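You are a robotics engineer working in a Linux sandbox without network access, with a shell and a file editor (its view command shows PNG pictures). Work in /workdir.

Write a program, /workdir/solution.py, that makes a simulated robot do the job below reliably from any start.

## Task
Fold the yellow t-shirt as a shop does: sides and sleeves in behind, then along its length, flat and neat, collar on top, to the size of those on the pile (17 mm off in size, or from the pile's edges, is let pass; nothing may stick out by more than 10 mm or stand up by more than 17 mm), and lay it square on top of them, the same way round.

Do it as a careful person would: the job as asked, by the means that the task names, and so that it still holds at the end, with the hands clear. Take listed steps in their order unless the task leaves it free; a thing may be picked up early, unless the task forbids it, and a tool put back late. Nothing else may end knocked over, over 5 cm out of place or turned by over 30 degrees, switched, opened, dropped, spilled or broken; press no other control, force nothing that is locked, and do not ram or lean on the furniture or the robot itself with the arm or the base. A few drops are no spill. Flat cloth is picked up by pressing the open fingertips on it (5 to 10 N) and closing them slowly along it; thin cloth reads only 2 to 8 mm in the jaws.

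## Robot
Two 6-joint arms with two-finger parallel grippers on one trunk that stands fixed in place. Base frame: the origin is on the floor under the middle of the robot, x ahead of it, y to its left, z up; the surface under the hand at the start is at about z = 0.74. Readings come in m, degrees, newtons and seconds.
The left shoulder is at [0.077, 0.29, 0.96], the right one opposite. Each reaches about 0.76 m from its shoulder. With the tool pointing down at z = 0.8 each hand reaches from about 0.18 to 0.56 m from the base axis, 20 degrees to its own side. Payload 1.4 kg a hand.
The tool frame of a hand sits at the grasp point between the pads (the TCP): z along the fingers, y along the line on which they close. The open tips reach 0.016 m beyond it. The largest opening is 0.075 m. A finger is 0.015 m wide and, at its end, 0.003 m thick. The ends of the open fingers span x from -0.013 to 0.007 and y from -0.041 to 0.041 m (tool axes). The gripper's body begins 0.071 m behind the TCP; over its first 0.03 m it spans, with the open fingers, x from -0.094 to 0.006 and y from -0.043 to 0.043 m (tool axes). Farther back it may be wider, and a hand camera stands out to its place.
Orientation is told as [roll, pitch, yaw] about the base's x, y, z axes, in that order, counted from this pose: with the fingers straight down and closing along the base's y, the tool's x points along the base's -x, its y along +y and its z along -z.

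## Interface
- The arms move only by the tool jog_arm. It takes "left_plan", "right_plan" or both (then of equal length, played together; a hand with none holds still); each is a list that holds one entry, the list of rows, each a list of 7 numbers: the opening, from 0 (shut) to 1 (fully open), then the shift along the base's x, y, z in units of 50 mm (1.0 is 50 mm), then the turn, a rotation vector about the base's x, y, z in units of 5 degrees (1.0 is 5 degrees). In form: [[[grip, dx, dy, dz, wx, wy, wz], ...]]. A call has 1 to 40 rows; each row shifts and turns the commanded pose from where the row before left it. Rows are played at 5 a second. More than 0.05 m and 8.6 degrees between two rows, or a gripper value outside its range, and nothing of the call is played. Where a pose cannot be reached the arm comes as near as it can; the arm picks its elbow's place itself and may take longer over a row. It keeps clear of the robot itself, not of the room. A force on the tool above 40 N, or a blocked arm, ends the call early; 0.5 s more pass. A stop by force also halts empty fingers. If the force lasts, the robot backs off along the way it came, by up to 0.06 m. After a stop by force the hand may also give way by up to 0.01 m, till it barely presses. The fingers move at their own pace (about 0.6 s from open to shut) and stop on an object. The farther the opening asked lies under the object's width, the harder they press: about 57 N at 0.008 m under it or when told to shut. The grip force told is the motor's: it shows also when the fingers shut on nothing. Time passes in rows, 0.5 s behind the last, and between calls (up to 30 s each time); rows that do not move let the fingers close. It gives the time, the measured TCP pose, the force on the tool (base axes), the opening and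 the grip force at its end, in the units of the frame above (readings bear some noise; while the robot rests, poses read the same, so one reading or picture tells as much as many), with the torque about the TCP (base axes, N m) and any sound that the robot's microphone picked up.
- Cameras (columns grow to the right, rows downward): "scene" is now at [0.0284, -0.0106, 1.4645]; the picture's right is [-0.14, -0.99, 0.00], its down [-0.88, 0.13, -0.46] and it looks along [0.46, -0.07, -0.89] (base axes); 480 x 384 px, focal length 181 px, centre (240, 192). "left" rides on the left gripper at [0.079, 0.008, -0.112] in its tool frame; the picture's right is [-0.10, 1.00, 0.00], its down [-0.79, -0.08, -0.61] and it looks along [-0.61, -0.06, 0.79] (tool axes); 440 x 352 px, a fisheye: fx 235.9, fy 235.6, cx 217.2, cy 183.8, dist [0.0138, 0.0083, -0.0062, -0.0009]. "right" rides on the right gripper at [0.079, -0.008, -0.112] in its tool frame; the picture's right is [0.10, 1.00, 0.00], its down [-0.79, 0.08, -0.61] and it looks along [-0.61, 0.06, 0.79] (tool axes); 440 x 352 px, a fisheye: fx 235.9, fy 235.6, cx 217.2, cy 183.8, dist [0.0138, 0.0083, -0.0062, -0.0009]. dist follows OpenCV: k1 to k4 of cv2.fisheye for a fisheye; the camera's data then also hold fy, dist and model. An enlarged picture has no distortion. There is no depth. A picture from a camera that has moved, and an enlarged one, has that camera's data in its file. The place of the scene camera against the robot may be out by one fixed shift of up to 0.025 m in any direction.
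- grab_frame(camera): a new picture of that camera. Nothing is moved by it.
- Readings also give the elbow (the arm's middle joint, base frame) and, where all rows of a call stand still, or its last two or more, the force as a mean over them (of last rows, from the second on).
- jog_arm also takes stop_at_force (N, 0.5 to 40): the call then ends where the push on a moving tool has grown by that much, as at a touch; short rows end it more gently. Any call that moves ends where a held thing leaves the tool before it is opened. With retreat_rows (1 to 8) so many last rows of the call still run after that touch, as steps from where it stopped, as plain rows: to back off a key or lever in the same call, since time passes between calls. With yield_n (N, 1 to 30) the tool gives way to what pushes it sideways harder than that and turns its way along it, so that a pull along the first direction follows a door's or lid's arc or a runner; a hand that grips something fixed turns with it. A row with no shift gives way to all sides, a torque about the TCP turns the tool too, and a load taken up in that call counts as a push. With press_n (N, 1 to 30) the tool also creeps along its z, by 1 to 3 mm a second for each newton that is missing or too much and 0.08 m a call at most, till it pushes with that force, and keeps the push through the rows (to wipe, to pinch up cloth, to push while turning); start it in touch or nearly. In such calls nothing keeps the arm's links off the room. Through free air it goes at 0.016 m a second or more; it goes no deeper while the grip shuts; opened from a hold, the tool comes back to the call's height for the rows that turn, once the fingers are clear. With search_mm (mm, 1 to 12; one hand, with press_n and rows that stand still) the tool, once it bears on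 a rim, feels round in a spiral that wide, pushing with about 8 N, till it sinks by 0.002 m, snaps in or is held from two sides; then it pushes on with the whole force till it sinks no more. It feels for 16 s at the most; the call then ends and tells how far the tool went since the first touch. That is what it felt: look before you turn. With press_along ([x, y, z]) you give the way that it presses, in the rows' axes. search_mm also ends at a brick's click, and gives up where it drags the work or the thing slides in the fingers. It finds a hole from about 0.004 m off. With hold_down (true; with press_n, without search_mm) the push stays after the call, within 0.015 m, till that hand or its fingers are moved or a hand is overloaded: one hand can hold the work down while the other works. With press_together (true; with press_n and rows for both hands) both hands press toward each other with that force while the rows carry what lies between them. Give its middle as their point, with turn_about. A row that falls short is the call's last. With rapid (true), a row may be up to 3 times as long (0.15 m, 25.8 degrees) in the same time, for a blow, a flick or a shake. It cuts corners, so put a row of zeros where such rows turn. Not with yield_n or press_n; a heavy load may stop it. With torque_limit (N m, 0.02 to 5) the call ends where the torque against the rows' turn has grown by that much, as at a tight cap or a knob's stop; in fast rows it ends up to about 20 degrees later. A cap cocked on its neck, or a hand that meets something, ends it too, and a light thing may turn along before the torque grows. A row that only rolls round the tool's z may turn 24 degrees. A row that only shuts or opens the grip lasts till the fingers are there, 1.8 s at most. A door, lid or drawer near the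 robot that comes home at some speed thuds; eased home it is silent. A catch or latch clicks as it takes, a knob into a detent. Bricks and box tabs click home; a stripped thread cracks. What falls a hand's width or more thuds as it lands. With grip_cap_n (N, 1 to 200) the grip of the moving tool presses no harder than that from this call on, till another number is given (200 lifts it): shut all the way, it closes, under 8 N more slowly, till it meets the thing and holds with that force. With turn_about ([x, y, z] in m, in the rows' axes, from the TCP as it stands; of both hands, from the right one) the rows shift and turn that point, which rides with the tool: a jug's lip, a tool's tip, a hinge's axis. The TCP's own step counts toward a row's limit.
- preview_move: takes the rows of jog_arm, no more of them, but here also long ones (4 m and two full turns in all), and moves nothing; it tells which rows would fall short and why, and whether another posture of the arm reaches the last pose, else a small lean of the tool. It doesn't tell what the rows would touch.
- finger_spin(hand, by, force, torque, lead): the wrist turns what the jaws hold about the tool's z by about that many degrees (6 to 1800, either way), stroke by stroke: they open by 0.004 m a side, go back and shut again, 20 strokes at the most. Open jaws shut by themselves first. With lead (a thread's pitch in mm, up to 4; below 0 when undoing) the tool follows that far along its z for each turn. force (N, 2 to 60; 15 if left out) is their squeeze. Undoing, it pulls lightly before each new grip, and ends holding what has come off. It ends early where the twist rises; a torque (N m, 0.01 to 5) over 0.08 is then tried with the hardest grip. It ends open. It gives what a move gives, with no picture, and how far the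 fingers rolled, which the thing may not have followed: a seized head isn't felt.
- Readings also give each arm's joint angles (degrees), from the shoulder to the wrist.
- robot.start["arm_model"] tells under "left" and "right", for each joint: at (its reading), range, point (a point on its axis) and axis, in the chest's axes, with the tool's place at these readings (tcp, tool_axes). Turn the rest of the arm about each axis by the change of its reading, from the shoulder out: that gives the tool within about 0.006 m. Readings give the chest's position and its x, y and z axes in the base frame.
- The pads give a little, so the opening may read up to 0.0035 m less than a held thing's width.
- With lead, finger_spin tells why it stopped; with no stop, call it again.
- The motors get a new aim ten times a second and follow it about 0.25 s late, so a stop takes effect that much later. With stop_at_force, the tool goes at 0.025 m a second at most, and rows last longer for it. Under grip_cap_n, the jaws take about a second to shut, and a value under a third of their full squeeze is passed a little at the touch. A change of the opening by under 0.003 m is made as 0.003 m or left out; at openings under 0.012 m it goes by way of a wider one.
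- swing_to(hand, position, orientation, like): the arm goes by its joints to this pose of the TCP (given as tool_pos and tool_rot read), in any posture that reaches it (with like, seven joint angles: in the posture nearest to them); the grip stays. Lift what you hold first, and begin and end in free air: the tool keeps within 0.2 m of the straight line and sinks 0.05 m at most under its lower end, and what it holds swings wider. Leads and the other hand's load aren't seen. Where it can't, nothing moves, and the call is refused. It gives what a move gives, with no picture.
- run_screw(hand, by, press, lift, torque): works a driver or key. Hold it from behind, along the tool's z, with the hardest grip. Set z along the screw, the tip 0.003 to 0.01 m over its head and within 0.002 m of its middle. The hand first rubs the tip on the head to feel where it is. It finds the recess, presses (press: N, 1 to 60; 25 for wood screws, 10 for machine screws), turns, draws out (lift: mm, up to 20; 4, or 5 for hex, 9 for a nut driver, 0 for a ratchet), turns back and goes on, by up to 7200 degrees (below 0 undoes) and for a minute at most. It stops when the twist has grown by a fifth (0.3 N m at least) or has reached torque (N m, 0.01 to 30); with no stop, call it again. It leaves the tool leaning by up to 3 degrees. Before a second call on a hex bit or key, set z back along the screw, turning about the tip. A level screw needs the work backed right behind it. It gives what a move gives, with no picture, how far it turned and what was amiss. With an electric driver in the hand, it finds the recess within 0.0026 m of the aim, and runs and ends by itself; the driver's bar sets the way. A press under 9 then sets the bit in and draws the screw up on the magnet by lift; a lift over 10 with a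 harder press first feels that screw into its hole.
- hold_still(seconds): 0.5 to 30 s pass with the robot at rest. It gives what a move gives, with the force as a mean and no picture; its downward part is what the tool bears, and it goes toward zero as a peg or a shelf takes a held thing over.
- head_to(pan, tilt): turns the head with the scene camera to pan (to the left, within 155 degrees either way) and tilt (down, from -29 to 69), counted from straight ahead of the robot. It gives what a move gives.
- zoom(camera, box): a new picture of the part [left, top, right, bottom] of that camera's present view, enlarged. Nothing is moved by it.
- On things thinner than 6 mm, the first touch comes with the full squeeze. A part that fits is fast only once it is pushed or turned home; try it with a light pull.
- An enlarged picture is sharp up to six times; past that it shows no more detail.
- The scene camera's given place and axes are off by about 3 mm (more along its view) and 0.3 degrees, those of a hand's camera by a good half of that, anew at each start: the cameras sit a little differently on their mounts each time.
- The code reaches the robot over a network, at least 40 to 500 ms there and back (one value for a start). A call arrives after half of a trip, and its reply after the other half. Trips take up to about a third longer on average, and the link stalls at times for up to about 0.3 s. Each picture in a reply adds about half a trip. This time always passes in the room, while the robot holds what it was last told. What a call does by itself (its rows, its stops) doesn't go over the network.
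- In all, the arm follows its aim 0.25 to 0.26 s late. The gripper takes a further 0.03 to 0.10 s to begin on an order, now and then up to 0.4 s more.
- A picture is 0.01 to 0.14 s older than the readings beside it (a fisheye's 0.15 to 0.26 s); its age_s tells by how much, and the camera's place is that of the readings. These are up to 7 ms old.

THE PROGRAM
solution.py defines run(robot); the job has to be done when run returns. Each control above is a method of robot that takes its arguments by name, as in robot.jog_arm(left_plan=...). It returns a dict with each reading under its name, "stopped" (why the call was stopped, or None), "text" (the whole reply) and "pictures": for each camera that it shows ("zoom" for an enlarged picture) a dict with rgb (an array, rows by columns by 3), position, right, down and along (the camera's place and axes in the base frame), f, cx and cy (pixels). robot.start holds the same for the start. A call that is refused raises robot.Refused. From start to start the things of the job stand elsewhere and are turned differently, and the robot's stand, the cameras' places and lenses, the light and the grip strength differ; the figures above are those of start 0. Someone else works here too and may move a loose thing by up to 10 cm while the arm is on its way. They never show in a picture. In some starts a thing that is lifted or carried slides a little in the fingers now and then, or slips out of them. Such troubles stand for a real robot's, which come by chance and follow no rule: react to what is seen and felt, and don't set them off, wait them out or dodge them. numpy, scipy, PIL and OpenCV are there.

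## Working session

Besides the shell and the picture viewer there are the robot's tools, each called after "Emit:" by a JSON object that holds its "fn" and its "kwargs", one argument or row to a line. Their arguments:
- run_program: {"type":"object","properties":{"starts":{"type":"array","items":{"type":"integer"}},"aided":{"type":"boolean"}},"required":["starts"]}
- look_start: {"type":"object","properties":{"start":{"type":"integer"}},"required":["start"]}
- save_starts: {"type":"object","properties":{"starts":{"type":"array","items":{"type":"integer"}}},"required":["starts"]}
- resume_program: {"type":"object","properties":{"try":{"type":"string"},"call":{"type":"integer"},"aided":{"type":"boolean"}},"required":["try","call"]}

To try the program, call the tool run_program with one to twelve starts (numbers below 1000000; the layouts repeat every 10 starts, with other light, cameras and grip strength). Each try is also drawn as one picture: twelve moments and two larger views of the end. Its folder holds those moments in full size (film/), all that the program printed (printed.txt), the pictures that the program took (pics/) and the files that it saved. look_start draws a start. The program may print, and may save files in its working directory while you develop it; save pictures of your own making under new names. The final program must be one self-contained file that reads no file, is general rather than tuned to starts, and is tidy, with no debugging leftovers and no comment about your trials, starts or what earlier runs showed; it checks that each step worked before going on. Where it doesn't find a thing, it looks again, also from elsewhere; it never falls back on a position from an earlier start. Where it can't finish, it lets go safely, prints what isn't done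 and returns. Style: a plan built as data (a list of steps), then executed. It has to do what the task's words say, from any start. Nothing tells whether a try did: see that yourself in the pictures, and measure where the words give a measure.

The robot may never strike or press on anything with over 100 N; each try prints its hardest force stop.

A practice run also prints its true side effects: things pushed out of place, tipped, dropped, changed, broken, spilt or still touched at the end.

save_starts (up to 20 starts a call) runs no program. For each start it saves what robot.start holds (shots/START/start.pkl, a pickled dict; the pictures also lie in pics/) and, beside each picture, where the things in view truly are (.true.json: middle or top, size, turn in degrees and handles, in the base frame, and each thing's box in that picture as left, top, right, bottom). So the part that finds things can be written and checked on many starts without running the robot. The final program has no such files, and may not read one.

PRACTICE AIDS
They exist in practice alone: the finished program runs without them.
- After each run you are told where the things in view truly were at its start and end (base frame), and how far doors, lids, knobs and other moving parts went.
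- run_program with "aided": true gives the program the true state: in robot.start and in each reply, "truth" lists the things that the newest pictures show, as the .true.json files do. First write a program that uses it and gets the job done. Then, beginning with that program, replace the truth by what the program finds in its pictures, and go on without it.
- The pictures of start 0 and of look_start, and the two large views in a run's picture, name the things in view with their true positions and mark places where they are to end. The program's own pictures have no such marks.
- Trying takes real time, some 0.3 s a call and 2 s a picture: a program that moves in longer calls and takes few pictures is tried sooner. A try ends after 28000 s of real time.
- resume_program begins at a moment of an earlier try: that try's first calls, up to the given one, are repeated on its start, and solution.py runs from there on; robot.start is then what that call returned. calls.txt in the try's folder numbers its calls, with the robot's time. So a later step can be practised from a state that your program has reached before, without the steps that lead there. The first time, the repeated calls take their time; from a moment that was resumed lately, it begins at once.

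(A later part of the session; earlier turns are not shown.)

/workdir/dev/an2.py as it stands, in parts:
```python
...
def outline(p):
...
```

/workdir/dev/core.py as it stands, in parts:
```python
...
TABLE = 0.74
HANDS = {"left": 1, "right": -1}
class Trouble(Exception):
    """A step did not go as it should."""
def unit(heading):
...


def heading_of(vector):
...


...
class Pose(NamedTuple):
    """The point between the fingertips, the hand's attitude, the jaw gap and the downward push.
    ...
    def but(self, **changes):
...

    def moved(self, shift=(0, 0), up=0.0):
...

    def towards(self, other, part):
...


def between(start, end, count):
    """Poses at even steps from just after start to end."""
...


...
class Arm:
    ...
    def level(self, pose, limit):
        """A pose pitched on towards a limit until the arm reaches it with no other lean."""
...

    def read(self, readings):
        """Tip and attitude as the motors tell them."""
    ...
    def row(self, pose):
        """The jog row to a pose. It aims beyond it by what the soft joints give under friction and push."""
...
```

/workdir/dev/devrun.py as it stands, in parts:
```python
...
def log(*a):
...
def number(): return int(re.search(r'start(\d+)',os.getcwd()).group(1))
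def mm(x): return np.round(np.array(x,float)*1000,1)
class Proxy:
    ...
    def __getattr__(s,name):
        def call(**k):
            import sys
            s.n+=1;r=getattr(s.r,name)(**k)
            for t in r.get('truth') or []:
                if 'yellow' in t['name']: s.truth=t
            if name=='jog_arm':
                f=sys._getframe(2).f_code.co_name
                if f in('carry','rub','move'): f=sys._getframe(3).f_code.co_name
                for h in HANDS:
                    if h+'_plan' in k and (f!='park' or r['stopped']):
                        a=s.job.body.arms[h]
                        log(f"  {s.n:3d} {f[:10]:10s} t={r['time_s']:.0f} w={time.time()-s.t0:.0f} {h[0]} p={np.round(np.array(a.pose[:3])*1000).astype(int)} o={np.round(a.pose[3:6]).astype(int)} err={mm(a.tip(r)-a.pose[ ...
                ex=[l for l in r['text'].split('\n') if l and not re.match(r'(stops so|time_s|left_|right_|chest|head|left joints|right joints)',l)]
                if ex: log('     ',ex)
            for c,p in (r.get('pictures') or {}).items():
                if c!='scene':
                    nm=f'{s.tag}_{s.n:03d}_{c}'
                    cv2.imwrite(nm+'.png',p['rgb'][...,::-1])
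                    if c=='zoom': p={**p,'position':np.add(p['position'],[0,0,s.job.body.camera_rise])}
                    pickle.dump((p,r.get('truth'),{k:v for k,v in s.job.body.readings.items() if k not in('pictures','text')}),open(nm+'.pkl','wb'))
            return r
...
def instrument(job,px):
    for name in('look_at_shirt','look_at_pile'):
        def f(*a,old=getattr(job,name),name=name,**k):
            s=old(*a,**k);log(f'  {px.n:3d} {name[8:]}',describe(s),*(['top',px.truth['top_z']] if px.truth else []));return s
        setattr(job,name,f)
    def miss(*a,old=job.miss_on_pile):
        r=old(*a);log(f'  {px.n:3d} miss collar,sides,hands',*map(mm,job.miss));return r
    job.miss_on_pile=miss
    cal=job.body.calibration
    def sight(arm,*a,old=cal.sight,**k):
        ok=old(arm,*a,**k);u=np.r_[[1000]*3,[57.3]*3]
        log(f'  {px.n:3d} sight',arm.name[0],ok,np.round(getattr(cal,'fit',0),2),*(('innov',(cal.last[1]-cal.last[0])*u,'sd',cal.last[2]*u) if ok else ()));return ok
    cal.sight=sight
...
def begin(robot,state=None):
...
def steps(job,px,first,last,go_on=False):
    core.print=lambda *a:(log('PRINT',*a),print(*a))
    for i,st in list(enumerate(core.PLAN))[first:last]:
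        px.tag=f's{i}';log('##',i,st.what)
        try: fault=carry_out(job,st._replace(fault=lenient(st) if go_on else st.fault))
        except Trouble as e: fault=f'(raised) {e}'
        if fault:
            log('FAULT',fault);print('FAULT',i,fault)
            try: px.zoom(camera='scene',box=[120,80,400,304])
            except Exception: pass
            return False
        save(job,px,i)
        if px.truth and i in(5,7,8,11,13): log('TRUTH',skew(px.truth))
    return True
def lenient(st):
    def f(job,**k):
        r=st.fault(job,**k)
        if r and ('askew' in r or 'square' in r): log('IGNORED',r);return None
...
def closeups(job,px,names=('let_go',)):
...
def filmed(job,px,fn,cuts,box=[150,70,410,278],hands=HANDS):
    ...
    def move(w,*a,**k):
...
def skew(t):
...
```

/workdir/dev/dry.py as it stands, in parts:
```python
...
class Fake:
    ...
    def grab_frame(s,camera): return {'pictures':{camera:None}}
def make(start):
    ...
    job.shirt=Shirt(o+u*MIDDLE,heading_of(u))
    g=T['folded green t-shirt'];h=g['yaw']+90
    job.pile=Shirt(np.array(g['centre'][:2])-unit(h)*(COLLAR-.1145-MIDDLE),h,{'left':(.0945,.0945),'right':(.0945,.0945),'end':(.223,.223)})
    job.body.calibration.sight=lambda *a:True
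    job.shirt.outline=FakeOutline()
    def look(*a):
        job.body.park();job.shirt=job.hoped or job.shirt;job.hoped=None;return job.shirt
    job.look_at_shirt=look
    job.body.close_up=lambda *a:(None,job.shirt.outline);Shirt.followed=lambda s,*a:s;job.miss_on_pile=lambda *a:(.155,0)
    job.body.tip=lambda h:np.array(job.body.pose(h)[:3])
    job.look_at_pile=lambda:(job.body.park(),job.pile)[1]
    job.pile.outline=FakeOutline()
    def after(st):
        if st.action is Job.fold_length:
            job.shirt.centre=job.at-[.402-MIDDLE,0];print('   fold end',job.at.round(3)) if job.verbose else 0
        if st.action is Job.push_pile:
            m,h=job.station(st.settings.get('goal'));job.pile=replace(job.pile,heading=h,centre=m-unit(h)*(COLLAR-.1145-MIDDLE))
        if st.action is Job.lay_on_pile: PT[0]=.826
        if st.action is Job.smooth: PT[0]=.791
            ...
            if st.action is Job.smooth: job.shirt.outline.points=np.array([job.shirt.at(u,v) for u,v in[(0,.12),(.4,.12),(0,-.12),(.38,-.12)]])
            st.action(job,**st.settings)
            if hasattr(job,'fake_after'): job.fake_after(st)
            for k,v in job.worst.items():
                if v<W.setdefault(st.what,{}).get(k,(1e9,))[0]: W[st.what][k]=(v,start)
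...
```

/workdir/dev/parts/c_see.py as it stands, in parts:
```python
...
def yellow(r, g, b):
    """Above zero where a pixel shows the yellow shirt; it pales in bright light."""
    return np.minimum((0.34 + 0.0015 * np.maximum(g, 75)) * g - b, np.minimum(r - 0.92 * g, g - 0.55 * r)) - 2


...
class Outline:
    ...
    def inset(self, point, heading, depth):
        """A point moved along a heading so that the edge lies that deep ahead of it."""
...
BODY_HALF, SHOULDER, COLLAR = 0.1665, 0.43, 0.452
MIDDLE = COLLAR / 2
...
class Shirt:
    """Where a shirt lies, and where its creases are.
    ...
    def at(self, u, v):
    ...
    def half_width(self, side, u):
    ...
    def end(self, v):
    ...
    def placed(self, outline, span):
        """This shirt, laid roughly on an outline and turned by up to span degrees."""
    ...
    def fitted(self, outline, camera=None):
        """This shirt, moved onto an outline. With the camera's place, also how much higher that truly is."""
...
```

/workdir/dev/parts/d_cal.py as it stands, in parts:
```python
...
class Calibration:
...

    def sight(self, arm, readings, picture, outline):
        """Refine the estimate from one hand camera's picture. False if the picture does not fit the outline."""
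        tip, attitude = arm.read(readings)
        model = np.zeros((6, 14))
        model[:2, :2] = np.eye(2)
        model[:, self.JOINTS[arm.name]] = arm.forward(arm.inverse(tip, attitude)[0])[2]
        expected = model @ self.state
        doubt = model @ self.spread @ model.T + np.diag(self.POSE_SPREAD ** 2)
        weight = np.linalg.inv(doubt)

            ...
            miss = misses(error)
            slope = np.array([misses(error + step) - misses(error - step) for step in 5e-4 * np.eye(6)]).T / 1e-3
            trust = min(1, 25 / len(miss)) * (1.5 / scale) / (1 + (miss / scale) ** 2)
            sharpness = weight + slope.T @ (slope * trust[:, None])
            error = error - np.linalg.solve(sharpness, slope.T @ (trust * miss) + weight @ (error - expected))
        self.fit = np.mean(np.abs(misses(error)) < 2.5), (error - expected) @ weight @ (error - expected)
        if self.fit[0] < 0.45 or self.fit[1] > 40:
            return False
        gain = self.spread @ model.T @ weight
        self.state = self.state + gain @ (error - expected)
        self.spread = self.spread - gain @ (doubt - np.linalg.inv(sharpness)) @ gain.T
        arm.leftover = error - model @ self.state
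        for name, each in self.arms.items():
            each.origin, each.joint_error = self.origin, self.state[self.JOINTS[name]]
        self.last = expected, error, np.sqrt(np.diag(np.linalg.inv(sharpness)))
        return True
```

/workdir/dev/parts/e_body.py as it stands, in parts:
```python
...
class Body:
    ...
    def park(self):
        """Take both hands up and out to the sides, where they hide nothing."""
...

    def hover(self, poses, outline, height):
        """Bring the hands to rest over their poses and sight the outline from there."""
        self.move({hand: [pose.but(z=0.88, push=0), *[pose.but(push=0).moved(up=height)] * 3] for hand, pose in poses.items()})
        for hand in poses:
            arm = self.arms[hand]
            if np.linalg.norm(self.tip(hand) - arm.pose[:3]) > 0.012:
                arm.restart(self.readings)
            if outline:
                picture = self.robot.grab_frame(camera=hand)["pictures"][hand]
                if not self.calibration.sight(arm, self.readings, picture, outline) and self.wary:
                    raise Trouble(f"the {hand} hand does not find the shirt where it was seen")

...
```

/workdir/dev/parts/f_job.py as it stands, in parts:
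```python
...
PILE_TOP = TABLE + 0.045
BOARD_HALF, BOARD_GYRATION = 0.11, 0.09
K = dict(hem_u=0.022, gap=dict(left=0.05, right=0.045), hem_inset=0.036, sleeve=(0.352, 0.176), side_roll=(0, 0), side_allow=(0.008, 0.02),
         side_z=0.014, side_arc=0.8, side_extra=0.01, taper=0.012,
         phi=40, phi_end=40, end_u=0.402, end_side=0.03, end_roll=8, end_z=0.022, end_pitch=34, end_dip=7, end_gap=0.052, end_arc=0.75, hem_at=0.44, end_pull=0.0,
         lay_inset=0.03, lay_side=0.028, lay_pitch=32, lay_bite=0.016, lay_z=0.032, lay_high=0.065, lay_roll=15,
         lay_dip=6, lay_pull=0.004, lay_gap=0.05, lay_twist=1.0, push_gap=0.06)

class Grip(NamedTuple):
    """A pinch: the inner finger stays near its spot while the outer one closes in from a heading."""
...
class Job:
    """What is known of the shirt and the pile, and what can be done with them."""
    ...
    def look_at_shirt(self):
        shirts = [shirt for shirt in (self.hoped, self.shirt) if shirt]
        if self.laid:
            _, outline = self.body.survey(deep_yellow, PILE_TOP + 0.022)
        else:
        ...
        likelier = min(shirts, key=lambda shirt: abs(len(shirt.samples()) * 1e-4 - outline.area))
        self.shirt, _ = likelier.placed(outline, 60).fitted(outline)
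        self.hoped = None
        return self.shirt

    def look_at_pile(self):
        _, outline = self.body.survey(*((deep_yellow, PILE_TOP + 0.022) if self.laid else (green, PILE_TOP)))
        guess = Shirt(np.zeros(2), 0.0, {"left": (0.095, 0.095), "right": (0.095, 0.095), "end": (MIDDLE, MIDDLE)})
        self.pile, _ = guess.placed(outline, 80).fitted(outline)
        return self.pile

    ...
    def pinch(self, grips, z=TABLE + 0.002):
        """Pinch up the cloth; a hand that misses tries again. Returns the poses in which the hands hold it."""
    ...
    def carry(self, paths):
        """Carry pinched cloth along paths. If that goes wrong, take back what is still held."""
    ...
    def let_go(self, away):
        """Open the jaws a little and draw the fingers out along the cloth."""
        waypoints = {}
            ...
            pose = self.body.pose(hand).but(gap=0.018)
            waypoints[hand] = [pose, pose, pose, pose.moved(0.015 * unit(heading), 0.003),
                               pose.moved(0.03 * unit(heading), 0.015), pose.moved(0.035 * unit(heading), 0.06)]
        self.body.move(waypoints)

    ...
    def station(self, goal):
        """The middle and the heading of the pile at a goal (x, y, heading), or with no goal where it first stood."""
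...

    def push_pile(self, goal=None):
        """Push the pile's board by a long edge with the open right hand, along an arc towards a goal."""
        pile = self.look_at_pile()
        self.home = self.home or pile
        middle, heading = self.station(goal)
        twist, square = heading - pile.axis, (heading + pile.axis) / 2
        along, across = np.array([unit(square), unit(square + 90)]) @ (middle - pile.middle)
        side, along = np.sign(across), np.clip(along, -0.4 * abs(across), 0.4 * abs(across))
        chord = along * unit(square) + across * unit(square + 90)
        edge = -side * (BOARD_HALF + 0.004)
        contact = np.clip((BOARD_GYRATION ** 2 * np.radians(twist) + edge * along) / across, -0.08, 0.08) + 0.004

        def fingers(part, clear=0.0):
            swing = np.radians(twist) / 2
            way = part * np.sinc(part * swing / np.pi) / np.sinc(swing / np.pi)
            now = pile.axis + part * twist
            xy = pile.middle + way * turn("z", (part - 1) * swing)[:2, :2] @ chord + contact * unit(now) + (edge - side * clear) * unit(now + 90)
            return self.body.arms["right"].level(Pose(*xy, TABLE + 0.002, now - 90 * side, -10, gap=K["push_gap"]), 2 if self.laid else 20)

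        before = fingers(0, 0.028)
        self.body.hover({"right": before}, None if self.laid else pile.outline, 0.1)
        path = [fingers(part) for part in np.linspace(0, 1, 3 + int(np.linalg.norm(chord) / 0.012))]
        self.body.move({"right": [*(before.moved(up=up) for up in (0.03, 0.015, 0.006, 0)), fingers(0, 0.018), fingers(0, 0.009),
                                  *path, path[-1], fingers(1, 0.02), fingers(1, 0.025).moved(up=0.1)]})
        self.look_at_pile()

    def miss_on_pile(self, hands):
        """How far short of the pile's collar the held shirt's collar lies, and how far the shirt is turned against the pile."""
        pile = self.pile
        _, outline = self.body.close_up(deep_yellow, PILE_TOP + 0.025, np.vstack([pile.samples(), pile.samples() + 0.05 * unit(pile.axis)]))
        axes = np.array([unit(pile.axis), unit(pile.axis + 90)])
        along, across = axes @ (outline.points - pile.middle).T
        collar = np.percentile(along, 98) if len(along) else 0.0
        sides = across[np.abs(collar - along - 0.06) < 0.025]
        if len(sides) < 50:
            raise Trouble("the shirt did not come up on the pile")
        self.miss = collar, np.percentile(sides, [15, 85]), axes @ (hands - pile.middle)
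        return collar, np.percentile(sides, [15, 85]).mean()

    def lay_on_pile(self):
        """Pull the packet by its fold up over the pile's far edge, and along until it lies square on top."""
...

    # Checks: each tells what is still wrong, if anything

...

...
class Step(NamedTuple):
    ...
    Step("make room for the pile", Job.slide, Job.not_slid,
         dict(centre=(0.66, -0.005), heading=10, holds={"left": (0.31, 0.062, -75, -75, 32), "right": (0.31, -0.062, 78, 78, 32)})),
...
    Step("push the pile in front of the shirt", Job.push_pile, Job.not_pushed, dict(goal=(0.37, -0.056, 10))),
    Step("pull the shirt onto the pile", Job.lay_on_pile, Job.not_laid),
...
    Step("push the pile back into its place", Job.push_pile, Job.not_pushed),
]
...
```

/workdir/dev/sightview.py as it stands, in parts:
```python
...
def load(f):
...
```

View /workdir/dev/m.png

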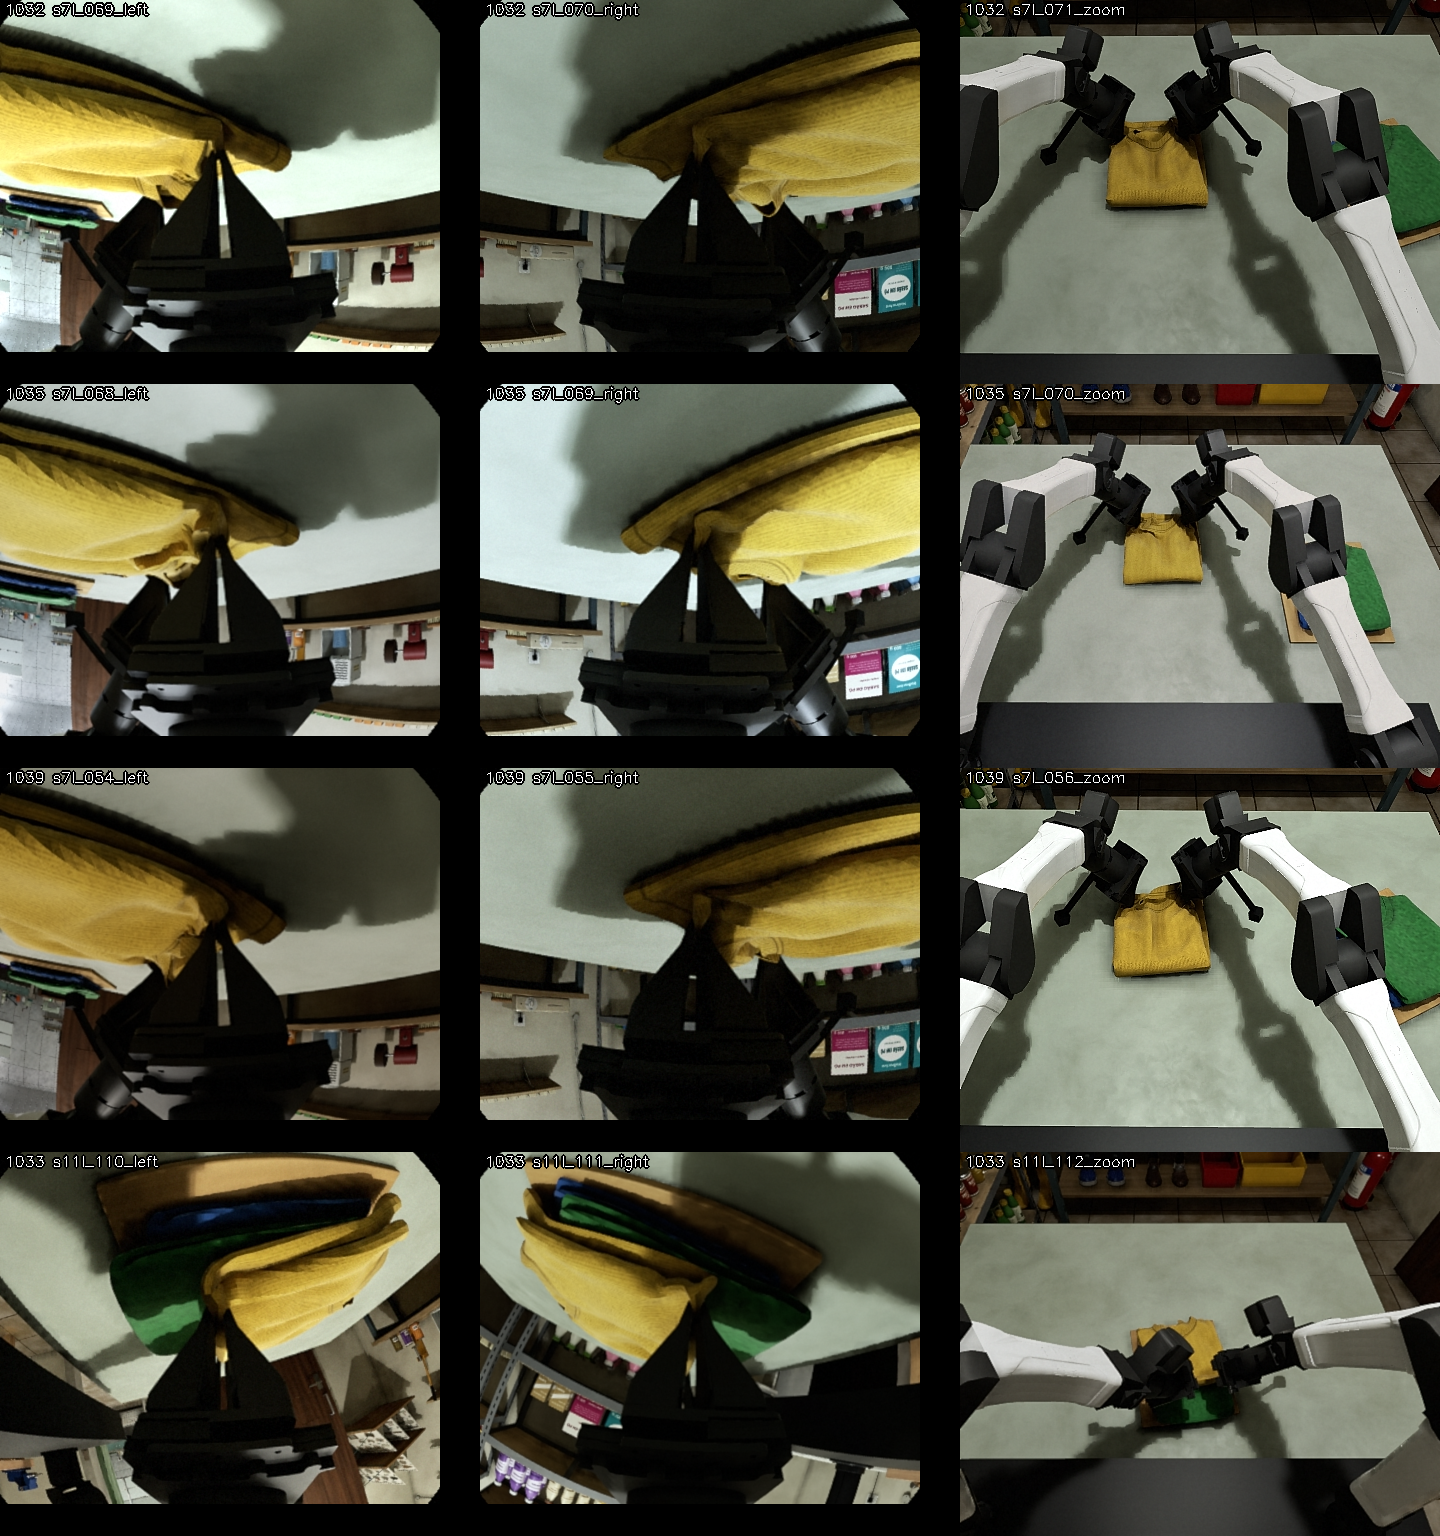

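```bash
cd /workdir; python dev/fitview.py c=3 s=2.4 w=.23 h=.27 m=0 runs/032_start103{0,2,5,7,8,9}/state_7.pkl
```

```text
(1296, 1656, 3)
```

View /workdir/dev/m.png

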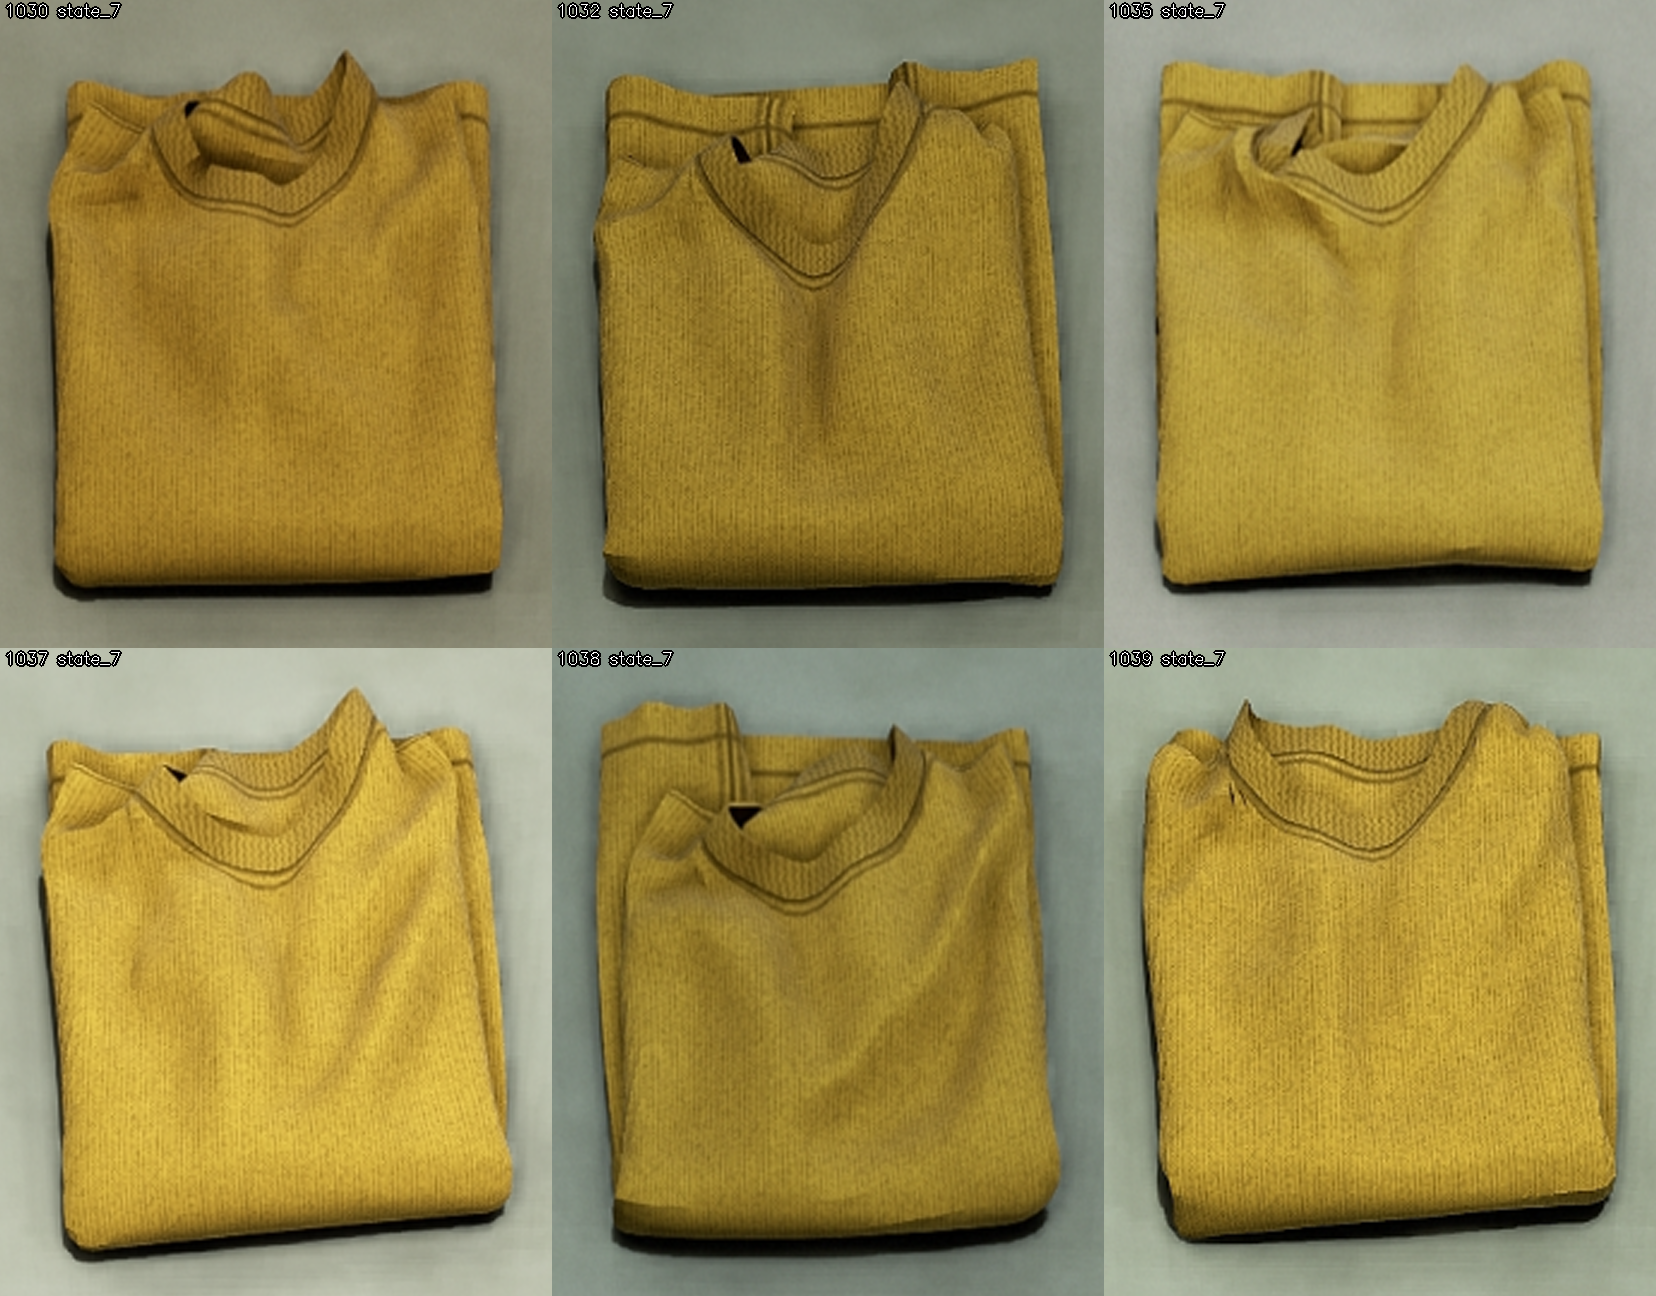

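```bash
cd /workdir; cp dev/m.png dev/m1.png; python dev/fitview.py c=6 s=1.25 w=.23 h=.5 m=0 runs/032_start103{0,2,5,7,8,9}/state_6.pkl; cp dev/m.png dev/m2.png
```

```text
(625, 1728, 3)
```

View /workdir/dev/m2.png

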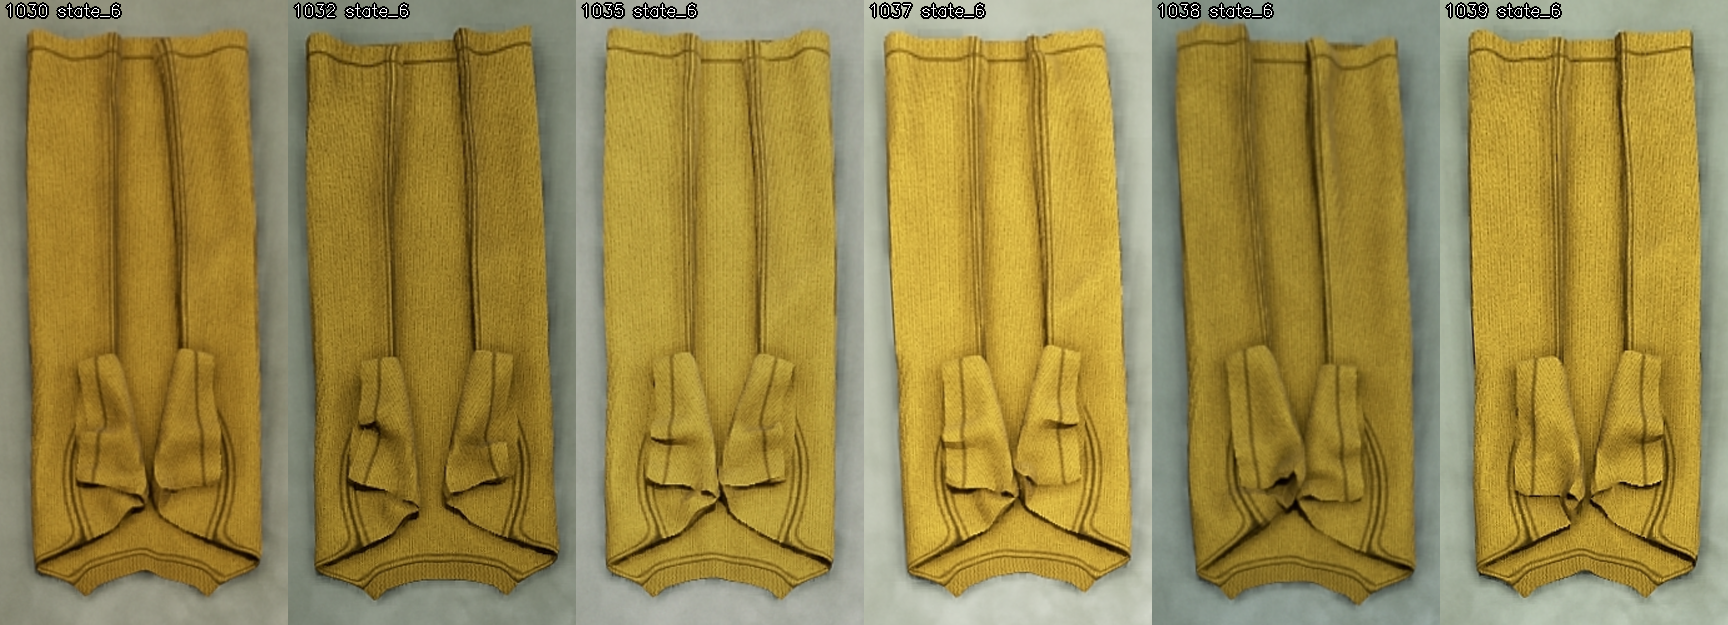

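```bash
cd /workdir
cat > solution.py <<'E'
import sys; sys.path.insert(0,'/workdir/dev')
from devrun import *
def run(robot):
    job,px=begin(robot);body=job.body
    body.move({h:[Pose(.35,.1*s-.06,.88,-90*s,32)] for h,s in HANDS.items()})
    def ok(z,yaw,pitch,roll,gap,y=.066):
        saved=copy.deepcopy({h:a.__dict__ for h,a in body.arms.items()})
        xs=np.arange(.36,.165,-.005)
        plans={h+'_plan':[[[float(v) for v in body.arms[h].row(Pose(x,y*s-.07,z,yaw-90*s,pitch,roll*s,gap))] for x in xs]] for h,s in HANDS.items()}
        for h,a in body.arms.items(): a.__dict__.update(saved[h])
        t=robot.preview_move(**plans)['text']
        m=[l for l in t.split('\n') if 'row' in l]
        rows=[int(re.search(r'rows? (\d+)',l).group(1)) for l in m if re.search(r'rows? (\d+)',l)]
        print(z,yaw,pitch,roll,gap,'->',[float(round(xs[min(r,len(xs))-1],3)) for r in rows],[x[:110] for x in re.findall(r'\(row[^;]*',t)[:2]] or t[:150])
    for yaw in(0,10):
        for roll in(25,35,45,55): ok(.815,yaw,32,roll,0.018)
    for roll in(35,45,55): ok(.815,10,40,roll,0.018)
E
```

```text
(no output)
```

Emit:
{"fn": "run_program", "kwargs": {
  "starts": [4],
  "aided": true
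}}

```text
start 4: the program ran to its end; ended at 7 s after 12 calls; force stops 0; side effects: none; picture: runs/033_start4/film.png
truly, at the start (base frame, m): yellow t-shirt middle [0.497, 0.01, 0.742], its own corners (two of the hem, then the upper outer ends) [[0.29, -0.186, 0.742], [0.245, 0.144, 0.742], [0.577, 0.275, 0.743], [0.645, -0.225, 0.743]], the middle of its top edge [0.698, 0.037, 0.742], 100% lying open; folded green t-shirt middle [0.469, -0.4, 0.78], turned -98.0 degrees; folded blue t-shirt middle [0.479, -0.404, 0.759], turned -100.0 degrees
truly, at the end (base frame, m): yellow t-shirt middle [0.497, 0.01, 0.742], its own corners (two of the hem, then the upper outer ends) [[0.29, -0.186, 0.742], [0.245, 0.144, 0.742], [0.577, 0.275, 0.743], [0.645, -0.225, 0.743]], the middle of its top edge [0.698, 0.037, 0.742], 100% lying open; folded green t-shirt middle [0.469, -0.4, 0.78], turned -98.0 degrees; folded blue t-shirt middle [0.479, -0.404, 0.759], turned -100.0 degrees; linen board middle [0.475, -0.396, 0.744], turned -99.0 degrees
0.815 0 32 25 0.018 -> [0.205, 0.22] ["(row 32: the arm would meet the robot's body", "(row 29: the arm would meet the robot's body"]
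0.815 0 32 35 0.018 -> [0.235, 0.245] ["(row 26: the arm would meet the robot's body", '(row 24: joint 3 at its end (1 is at the shoulder)']
0.815 0 32 45 0.018 -> [0.255, 0.3] ["(row 22: the arm would meet the robot's body", '(row 13: joint 3 at its end (1 is at the shoulder)']
0.815 0 32 55 0.018 -> [0.29, 0.335] ["(row 15: the arm would meet the robot's body", '(row 6: joint 3 at its end (1 is at the shoulder)']
0.815 10 32 25 0.018 -> [0.21, 0.215] ["(row 31: the arm would meet the robot's body", "(row 30: the arm would meet the robot's body"]
0.815 10 32 35 0.018 -> [0.24, 0.25] ["(row 25: the arm would meet the robot's body", '(row 23: joint 3 at its end (1 is at the shoulder)']
0.815 10 32 45 0.018 -> [0.255, 0.3] ["(row 22: the arm would meet the robot's body", '(row 13: joint 3 at its end (1 is at the shoulder)']
0.815 10 32 55 0.018 -> [0.285, 0.335] ["(row 16: the arm would meet the robot's body", '(row 6: joint 3 at its end (1 is at the shoulder)']
0.815 10 40 35 0.018 -> [0.245, 0.26] ["(row 24: the arm would meet the robot's body", '(row 21: joint 3 at its end (1 is at the shoulder)']
0.815 10 40 45 0.018 -> [0.26, 0.305] ["(row 21: the arm would meet the robot's body", '(row 12: joint 3 at its end (1 is at the shoulder)']
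0.815 10 40 55 0.018 -> [0.29, 0.335] ["(row 15: the arm would meet the robot's body", '(row 6: joint 3 at its end (1 is at the shoulder)']
```

```bash
cd /workdir; python - <<'E'
import re
def sub(p,a,b):
    s=open(p).read();assert a in s,(p,a);open(p,'w').write(s.replace(a,b))
sub('dev/parts/c_see.py','g - 0.55 * r','g - 0.45 * r')
sub('dev/parts/d_cal.py','''    def sight(self, arm, readings, picture, outline):
        """Refine the estimate from one hand camera's picture. False if the picture does not fit the outline."""''',
'''    def sight(self, arm, readings, picture, outline, learn):
        """Whether a hand camera's picture fits an outline. If so, it may refine the estimate."""''')
sub('dev/parts/d_cal.py','''        gain = self.spread''','''        self.last = expected, error, np.sqrt(np.diag(np.linalg.inv(sharpness)))
        if not learn:
            return True
        gain = self.spread''')
sub('dev/parts/d_cal.py','''        self.last = expected, error, np.sqrt(np.diag(np.linalg.inv(sharpness)))
        return True


''','''        return True


''')
sub('dev/parts/e_body.py','def hover(self, poses, outline, height):','def hover(self, poses, outline, height, learn=True):')
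sub('dev/parts/e_body.py','picture, outline) and self.wary','picture, outline, learn) and self.wary')
p='dev/parts/f_job.py';s=open(p).read()
a=s.index('    def push_pile');b=s.index('    # Checks')
s=s[:a]+'''    def push_pile(self, goal=None):
        """Push the pile's board by a long edge with the open right hand, along an arc towards a goal. A long way takes two arcs."""
        pile = self.look_at_pile()
        self.home = self.home or pile
        middle, heading = self.station(goal)
        side = np.sign((middle - pile.middle) @ unit(pile.axis + 90))
        course, length = heading_of(side * (middle - pile.middle)) - 90, np.linalg.norm(middle - pile.middle)
        if length > 0.26:
            course, length = course + (pile.axis - heading) / 4, length / 2
        lever = np.clip(BOARD_GYRATION ** 2 * np.radians(2 * (course - pile.axis)) / length, -0.07, 0.07)
        twist = np.degrees(lever * length / BOARD_GYRATION ** 2)
        length *= unit(course) @ unit(pile.axis + twist / 2)

        def fingers(part, clear=0.0):
            now = pile.axis + part * twist
            way = side * length * part * np.sinc(part * twist / 360) / np.sinc(twist / 360) * unit(pile.axis + part * twist / 2 + 90)
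            xy = pile.middle + way + side * (lever * unit(now) - (BOARD_HALF + 0.007 + clear) * unit(now + 90))
            return self.body.arms["right"].level(Pose(*xy, TABLE + 0.003, now - 90 * side, -10, gap=0.06), 2 if self.laid else 20)

        before = fingers(0, 0.025)
        self.body.hover({"right": before}, None if self.laid else pile.outline, 0.1, learn=False)
        path = [fingers(part) for part in np.linspace(0, 1, 3 + int(length / 0.012))]
        self.body.move({"right": [*(before.moved(up=up) for up in (0.03, 0.015, 0.006, 0)), fingers(0, 0.016), fingers(0, 0.008),
                                  *path, path[-1], fingers(1, 0.02), fingers(1, 0.025).moved(up=0.1)]})
        self.pile = replace(pile, heading=pile.heading + twist)
        self.look_at_pile()

    def lay_on_pile(self):
        """Pull the packet by its fold up over the pile's far edge, and along until it lies square on top."""
        if self.laid:
            raise Trouble("the shirt cannot be laid again")
        pile, shirt = self.look_at_pile(), self.look_at_shirt()
        outwards = shirt.axis + 180
        grips = {}
        for hand, sign in HANDS.items():
            u = shirt.end(sign * 0.07) + K["lay_inset"]
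            spot = shirt.at(u, sign * (shirt.half_width(hand, u) - K["lay_side"]))
            spot = shirt.outline.inset(shirt.outline.inset(spot, outwards, K["lay_inset"]), shirt.axis + 90 * sign, K["lay_side"])
            grips[hand] = Grip(spot, outwards, shirt.axis - 90 * sign, K["lay_pitch"], K["lay_dip"], K["lay_gap"])
        paths = {}
        for hand, pose in self.pinch(grips, TABLE + 0.004).items():
            sign = HANDS[hand]
            across = (pose.xy - shirt.middle) @ unit(shirt.axis + 90) + K["lay_pull"] * sign
            last = Pose(*pile.middle + (K["lay_bite"] - shirt.length / 2) * unit(pile.axis) + across * unit(pile.axis + 90),
                        PILE_TOP + K["lay_z"], pile.axis - 90 * sign, K["lay_pitch"], K["lay_roll"] * sign)
            rim = last.moved((pile.length - K["lay_bite"]) * unit(pile.axis), K["lay_high"]).but(roll=20 * sign)
            short = last.moved(0.03 * unit(pile.axis), K["lay_mid"])
            raised = pose.towards(rim, 0.4).but(z=rim.z - 0.02)
            paths[hand] = [pose.moved(up=0.01), *between(pose.moved(up=0.02), raised, 4), *between(raised, rim, 3),
                           *between(rim, short, 15), *between(short, last, 4)]
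        self.carry(paths)
        self.laid = True
        self.let_go({hand: pile.axis + 180 for hand in HANDS})
        self.look_at_shirt()

'''+s[b:]
s=s.replace('''        guess = Shirt(np.zeros(2), 0.0, {"left": (0.095, 0.095), "right": (0.095, 0.095), "end": (MIDDLE, MIDDLE)})
        self.pile, _ = guess.placed(outline, 80).fitted(outline)''','''        guess = Shirt(np.zeros(2), self.pile.axis if self.pile else 0.0, {"left": (0.09, 0.09), "right": (0.09, 0.09), "end": (MIDDLE, MIDDLE)})
        self.pile, _ = guess.placed(outline, 30 if self.laid else 80).fitted(outline)''')
s=s.replace('self.shirt, _ = likelier.placed(outline, 60).fitted(outline)','self.shirt, _ = likelier.placed(outline, 30 if "end" in likelier.creases else 60).fitted(outline)')
s=s.replace('''            waypoints[hand] = [pose, pose, pose, pose.moved(0.015 * unit(heading), 0.003),
                               pose.moved(0.03 * unit(heading), 0.015), pose.moved(0.035 * unit(heading), 0.06)]''',
'''            waypoints[hand] = [pose.moved(out * unit(heading), up).but(roll=roll * pose.roll) for out, up, roll in K["out"]]''')
s=s.replace('''lay_bite=0.016, lay_z=0.032, lay_high=0.065, lay_roll=15,
         lay_dip=6, lay_pull=0.004, lay_gap=0.05, lay_twist=1.0, push_gap=0.06)''','''lay_bite=0.028, lay_z=0.034, lay_high=0.04, lay_mid=0.022, lay_roll=35,
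         lay_dip=6, lay_pull=0.004, lay_gap=0.05,
         out=[(0, 0, 1), (0, 0, 1), (0, 0, 1), (0.012, 0, 0.9), (0.024, 0.003, 0.7), (0.034, 0.015, 0.5), (0.038, 0.06, 0.3)])''')
s=s.replace('end_pull=0.0,','end_pull=0.008,')
s=s.replace('''    Step("push the pile half way to the shirt", Job.push_pile, Job.not_pushed, dict(goal=(0.4, -0.24, 18))),\n''','')
s=s.replace('''    Step("push the pile half way back", Job.push_pile, Job.not_pushed, dict(goal=(0.41, -0.24, 18))),\n''','')
s=s.replace('goal=(0.37, -0.056, 10)','goal=(0.378, -0.056, 10)').replace('centre=(0.66, -0.005), heading=10,','centre=(0.665, -0.005), heading=10, stretch=0.07,')
open(p,'w').write(s)
s=open('dev/dry.py').read()
s=s.replace("""m,h=job.station(st.settings.get('goal'));job.pile=replace(job.pile,heading=h,centre=m-unit(h)*(COLLAR-.1145-MIDDLE))""","pass")
s=s.replace("job.look_at_pile=lambda:(job.body.park(),job.pile)[1]","""def lookp():
        p=job.body.pose('right');l=sys._getframe(1).f_locals
        if 'fingers' in l:
            m=l['pile'].middle+l['side']*l['length']*unit(l['pile'].axis+l['twist']/2+90);job.pile=replace(job.pile,centre=job.pile.centre+m-job.pile.middle)
            if job.verbose: print('   pile',m.round(3),round(job.pile.axis),'lever',round(l['lever'],3))
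        job.body.park();return job.pile
    job.look_at_pile=lookp""")
s=s.replace("            st.action(job,**st.settings)\n","            st.action(job,**st.settings)\n            if st.action is Job.push_pile: st.action(job,**st.settings);assert not st.fault(job,**st.settings)\n")
s=s.replace(";job.miss_on_pile=lambda *a:(.155,0)","")
open('dev/dry.py','w').write(s)
s=open('dev/devrun.py').read()
a=s.index("    def miss(");b=s.index("    cal=job.body.calibration\n    def sight")
s=s[:a]+s[b:]
s=s.replace("if 'yellow' in t['name']: s.truth=t","s.T[t['name'].split()[-2]]=t\n                if 'yellow' in t['name']: s.truth=t")
s=s.replace("s.k=0\n","s.k=0;s.T={}\n")
s=s.replace("                if c!='scene':","                if c=='zoom' and s.tag.startswith('s10') and s.truth: log(f'  {s.n:3d} TRUE',onpile(s.T))\n                if c!='scene':")
s=s.replace("if px.truth and i in(5,7,8,11,13): log('TRUTH',skew(px.truth))","if px.truth and i in(5,7,8,10,11): log('TRUTH',i,skew(px.truth),onpile(px.T) if i>9 else '')")
s=s.replace("""f"c={mm(s.centre)} h={s.heading:.1f} ax={s.axis:.1f} \"""","""f"m={mm(s.middle)} h={s.heading:.1f} ax={s.axis:.1f} \"""")
s+='''
def onpile(T):
    g=T['green'];h=g['yaw']+90;A=np.array([unit(h),unit(h+90)]);c=np.array(g['centre'][:2])
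    f=lambda p:np.round((np.array(p)[...,:2]-c)@A.T*1000).astype(int).tolist()
    y=T['yellow']
    return f"green={np.round(c*1000)} h={h:.0f} blue={f(T['blue']['centre'])} yellow={f(y['centre'])} box={f(y['corners'])} hem={f(y['own_corners'][:2])} neck={f(y['neck'])} top={y['top_z']}"
'''
open('dev/devrun.py','w').write(s)
E
python dev/dry.py '[7]' | tail -48 | head -36; python dev/dry.py 'range(10)' | tail -6; python dev/dry.py '[4]' "K.update(phi=15,phi_end=25)" | tail -6;  cat shots/14/pics/*scene*.true.json | python -c "import json,sys;print([t for t in json.load(sys.stdin)['things'] if 'yellow' in t['name'] or 'green' in t['name']])"
```

```text
     park         n= 18 rlean=-37@2
fold the shoulders over to the hem 94
     hover        n= 21 
     pinch        n= 16 lplate=16@5 ltable=35@13 rplate=16@6 rtable=35@13
     carry        n= 19 lplate=34@0 rplate=34@0 llean=-4@17 rlean=-4@17
     let_go       n=  8 llean=-8@7 rlean=-8@7
     park         n= 16 llean=-10@0 rlean=-10@0
   fold end [0.635 0.   ]
make room for the pile 114
     hover        n= 17 
     rub          n= 13 rtable=27@7 llean=-9@12 rlean=-14@12
     park         n= 18 llean=-13@2 rlean=-18@2
push the pile in front of the shirt 126
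     hover        n= 20 rJ4=12@14 rlean=-1@15
     push_pile    n= 31 rlean=-4@30
   pile [ 0.46  -0.243] 38 lever 0.048
     park         n= 12 rlean=-7@1
     hover        n= 12 rlean=-7@8
     push_pile    n= 31 rlean=-2@0
   pile [ 0.378 -0.056] 9 lever -0.02
     park         n= 13 
pull the shirt onto the pile 154
     hover        n= 18 rlean=-3@14
     pinch        n= 16 rpile=20@10 rlean=-2@13
     carry        n= 27 lplate=17@26 rpile=29@0 rlean=-2@0
     let_go       n=  8 lplate=15@3
     park         n= 17 
push the pile back into its place 175
     hover        n= 17 rlean=-7@13
     push_pile    n= 31 rpile=21@7 rlean=-2@0
   pile [ 0.458 -0.237] 38 lever 0.02
     park         n= 20 
     hover        n= 21 
     push_pile    n= 31 rpile=21@7 rlean=-8@30
   pile [ 0.473 -0.44 ] -29 lever -0.047
     park         n= 12 rlean=-10@1
fold the shoulders over to the hem : lplate=16#0 ltable=35#0 rplate=16#0 rpile=16#3 rtable=35#0 llean=-10#1 rlean=-10#0
make room for the pile : rpile=19#1 rtable=27#0 llean=-13#0 rlean=-18#0
push the pile in front of the shirt : rpile=9#9 rJ4=12#4 rlean=-11#9
pull the shirt onto the pile : lplate=15#0 lpile=35#9 rpile=20#1 rlean=-3#1
push the pile back into its place : rpile=18#8 rJ6=6#9 rJ4=12#3 rlean=-10#7
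time 205.00000000000003
fold the shoulders over to the hem : lplate=15#4 ltable=34#4 rplate=15#4 rtable=34#4 llean=-16#4 rlean=-16#4
make room for the pile : rtable=27#4 llean=-13#4 rlean=-18#4
push the pile in front of the shirt : rJ4=12#4 rlean=-7#4
pull the shirt onto the pile : lplate=15#4 lpile=35#4 rpile=20#4 rlean=-3#4
push the pile back into its place : rpile=21#4 rJ4=12#4 rlean=-7#4
time 202.80000000000007
[{'name': 'yellow t-shirt', 'centre': [0.497, 0.01, 0.742], 'corners': [[0.245, 0.144, 0.742], [0.29, -0.186, 0.742], [0.645, -0.225, 0.743], [0.577, 0.275, 0.743]], 'top_z': 0.748, 'own_corners': [[0.29, -0.186, 0.742], [0.245, 0.144, 0.742], [0.577, 0.275, 0.743], [0.645, -0.225, 0.743]], 'lies_open': 1.0, 'neck': [0.698, 0.037, 0.742], 'box': [200, 129, 332, 243]}, {'name': 'folded green t-shirt', 'centre': [0.469, -0.4, 0.78], 'size': [0.189, 0.229, 0.021], 'yaw': -98.0, 'tilt': 0, 'foot_top_z': [0.77, 0.791], 'box': [364, 168, 426, 238]}]
```

```bash
cd /workdir; cat > solution.py <<'E'
import sys; sys.path.insert(0,'/workdir/dev')
from devrun import *
def run(robot):
    job,px=begin(robot);n=number()
    K.update([dict(),dict(phi=15,phi_end=25,end_u=.398),dict(phi=0,phi_end=15,end_u=.398,end_side=.026,end_z=.02)][n%3])
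    if n%2: K.update(side_extra=.016,taper=.022)
    if not steps(job,px,0,7,go_on=True): return
    closeups(job,px)
    if not steps(job,px,7,10,go_on=True): return
    if n%4==0: filmed(job,px,'carry',[8,13,18,23],box=[140,80,380,272],hands=['left'])
    if not steps(job,px,10,11,go_on=True): return
    px.tag='s10z';p=job.pile
    job.body.move({h:[Pose(*p.middle+.13*s*unit(p.axis+90),.86,p.axis-90*s,20,gap=.07)]*3 for h,s in HANDS.items()})
    for h in HANDS: px.grab_frame(camera=h)
    steps(job,px,11,12,go_on=True)
E
```

```text
(no output)
```

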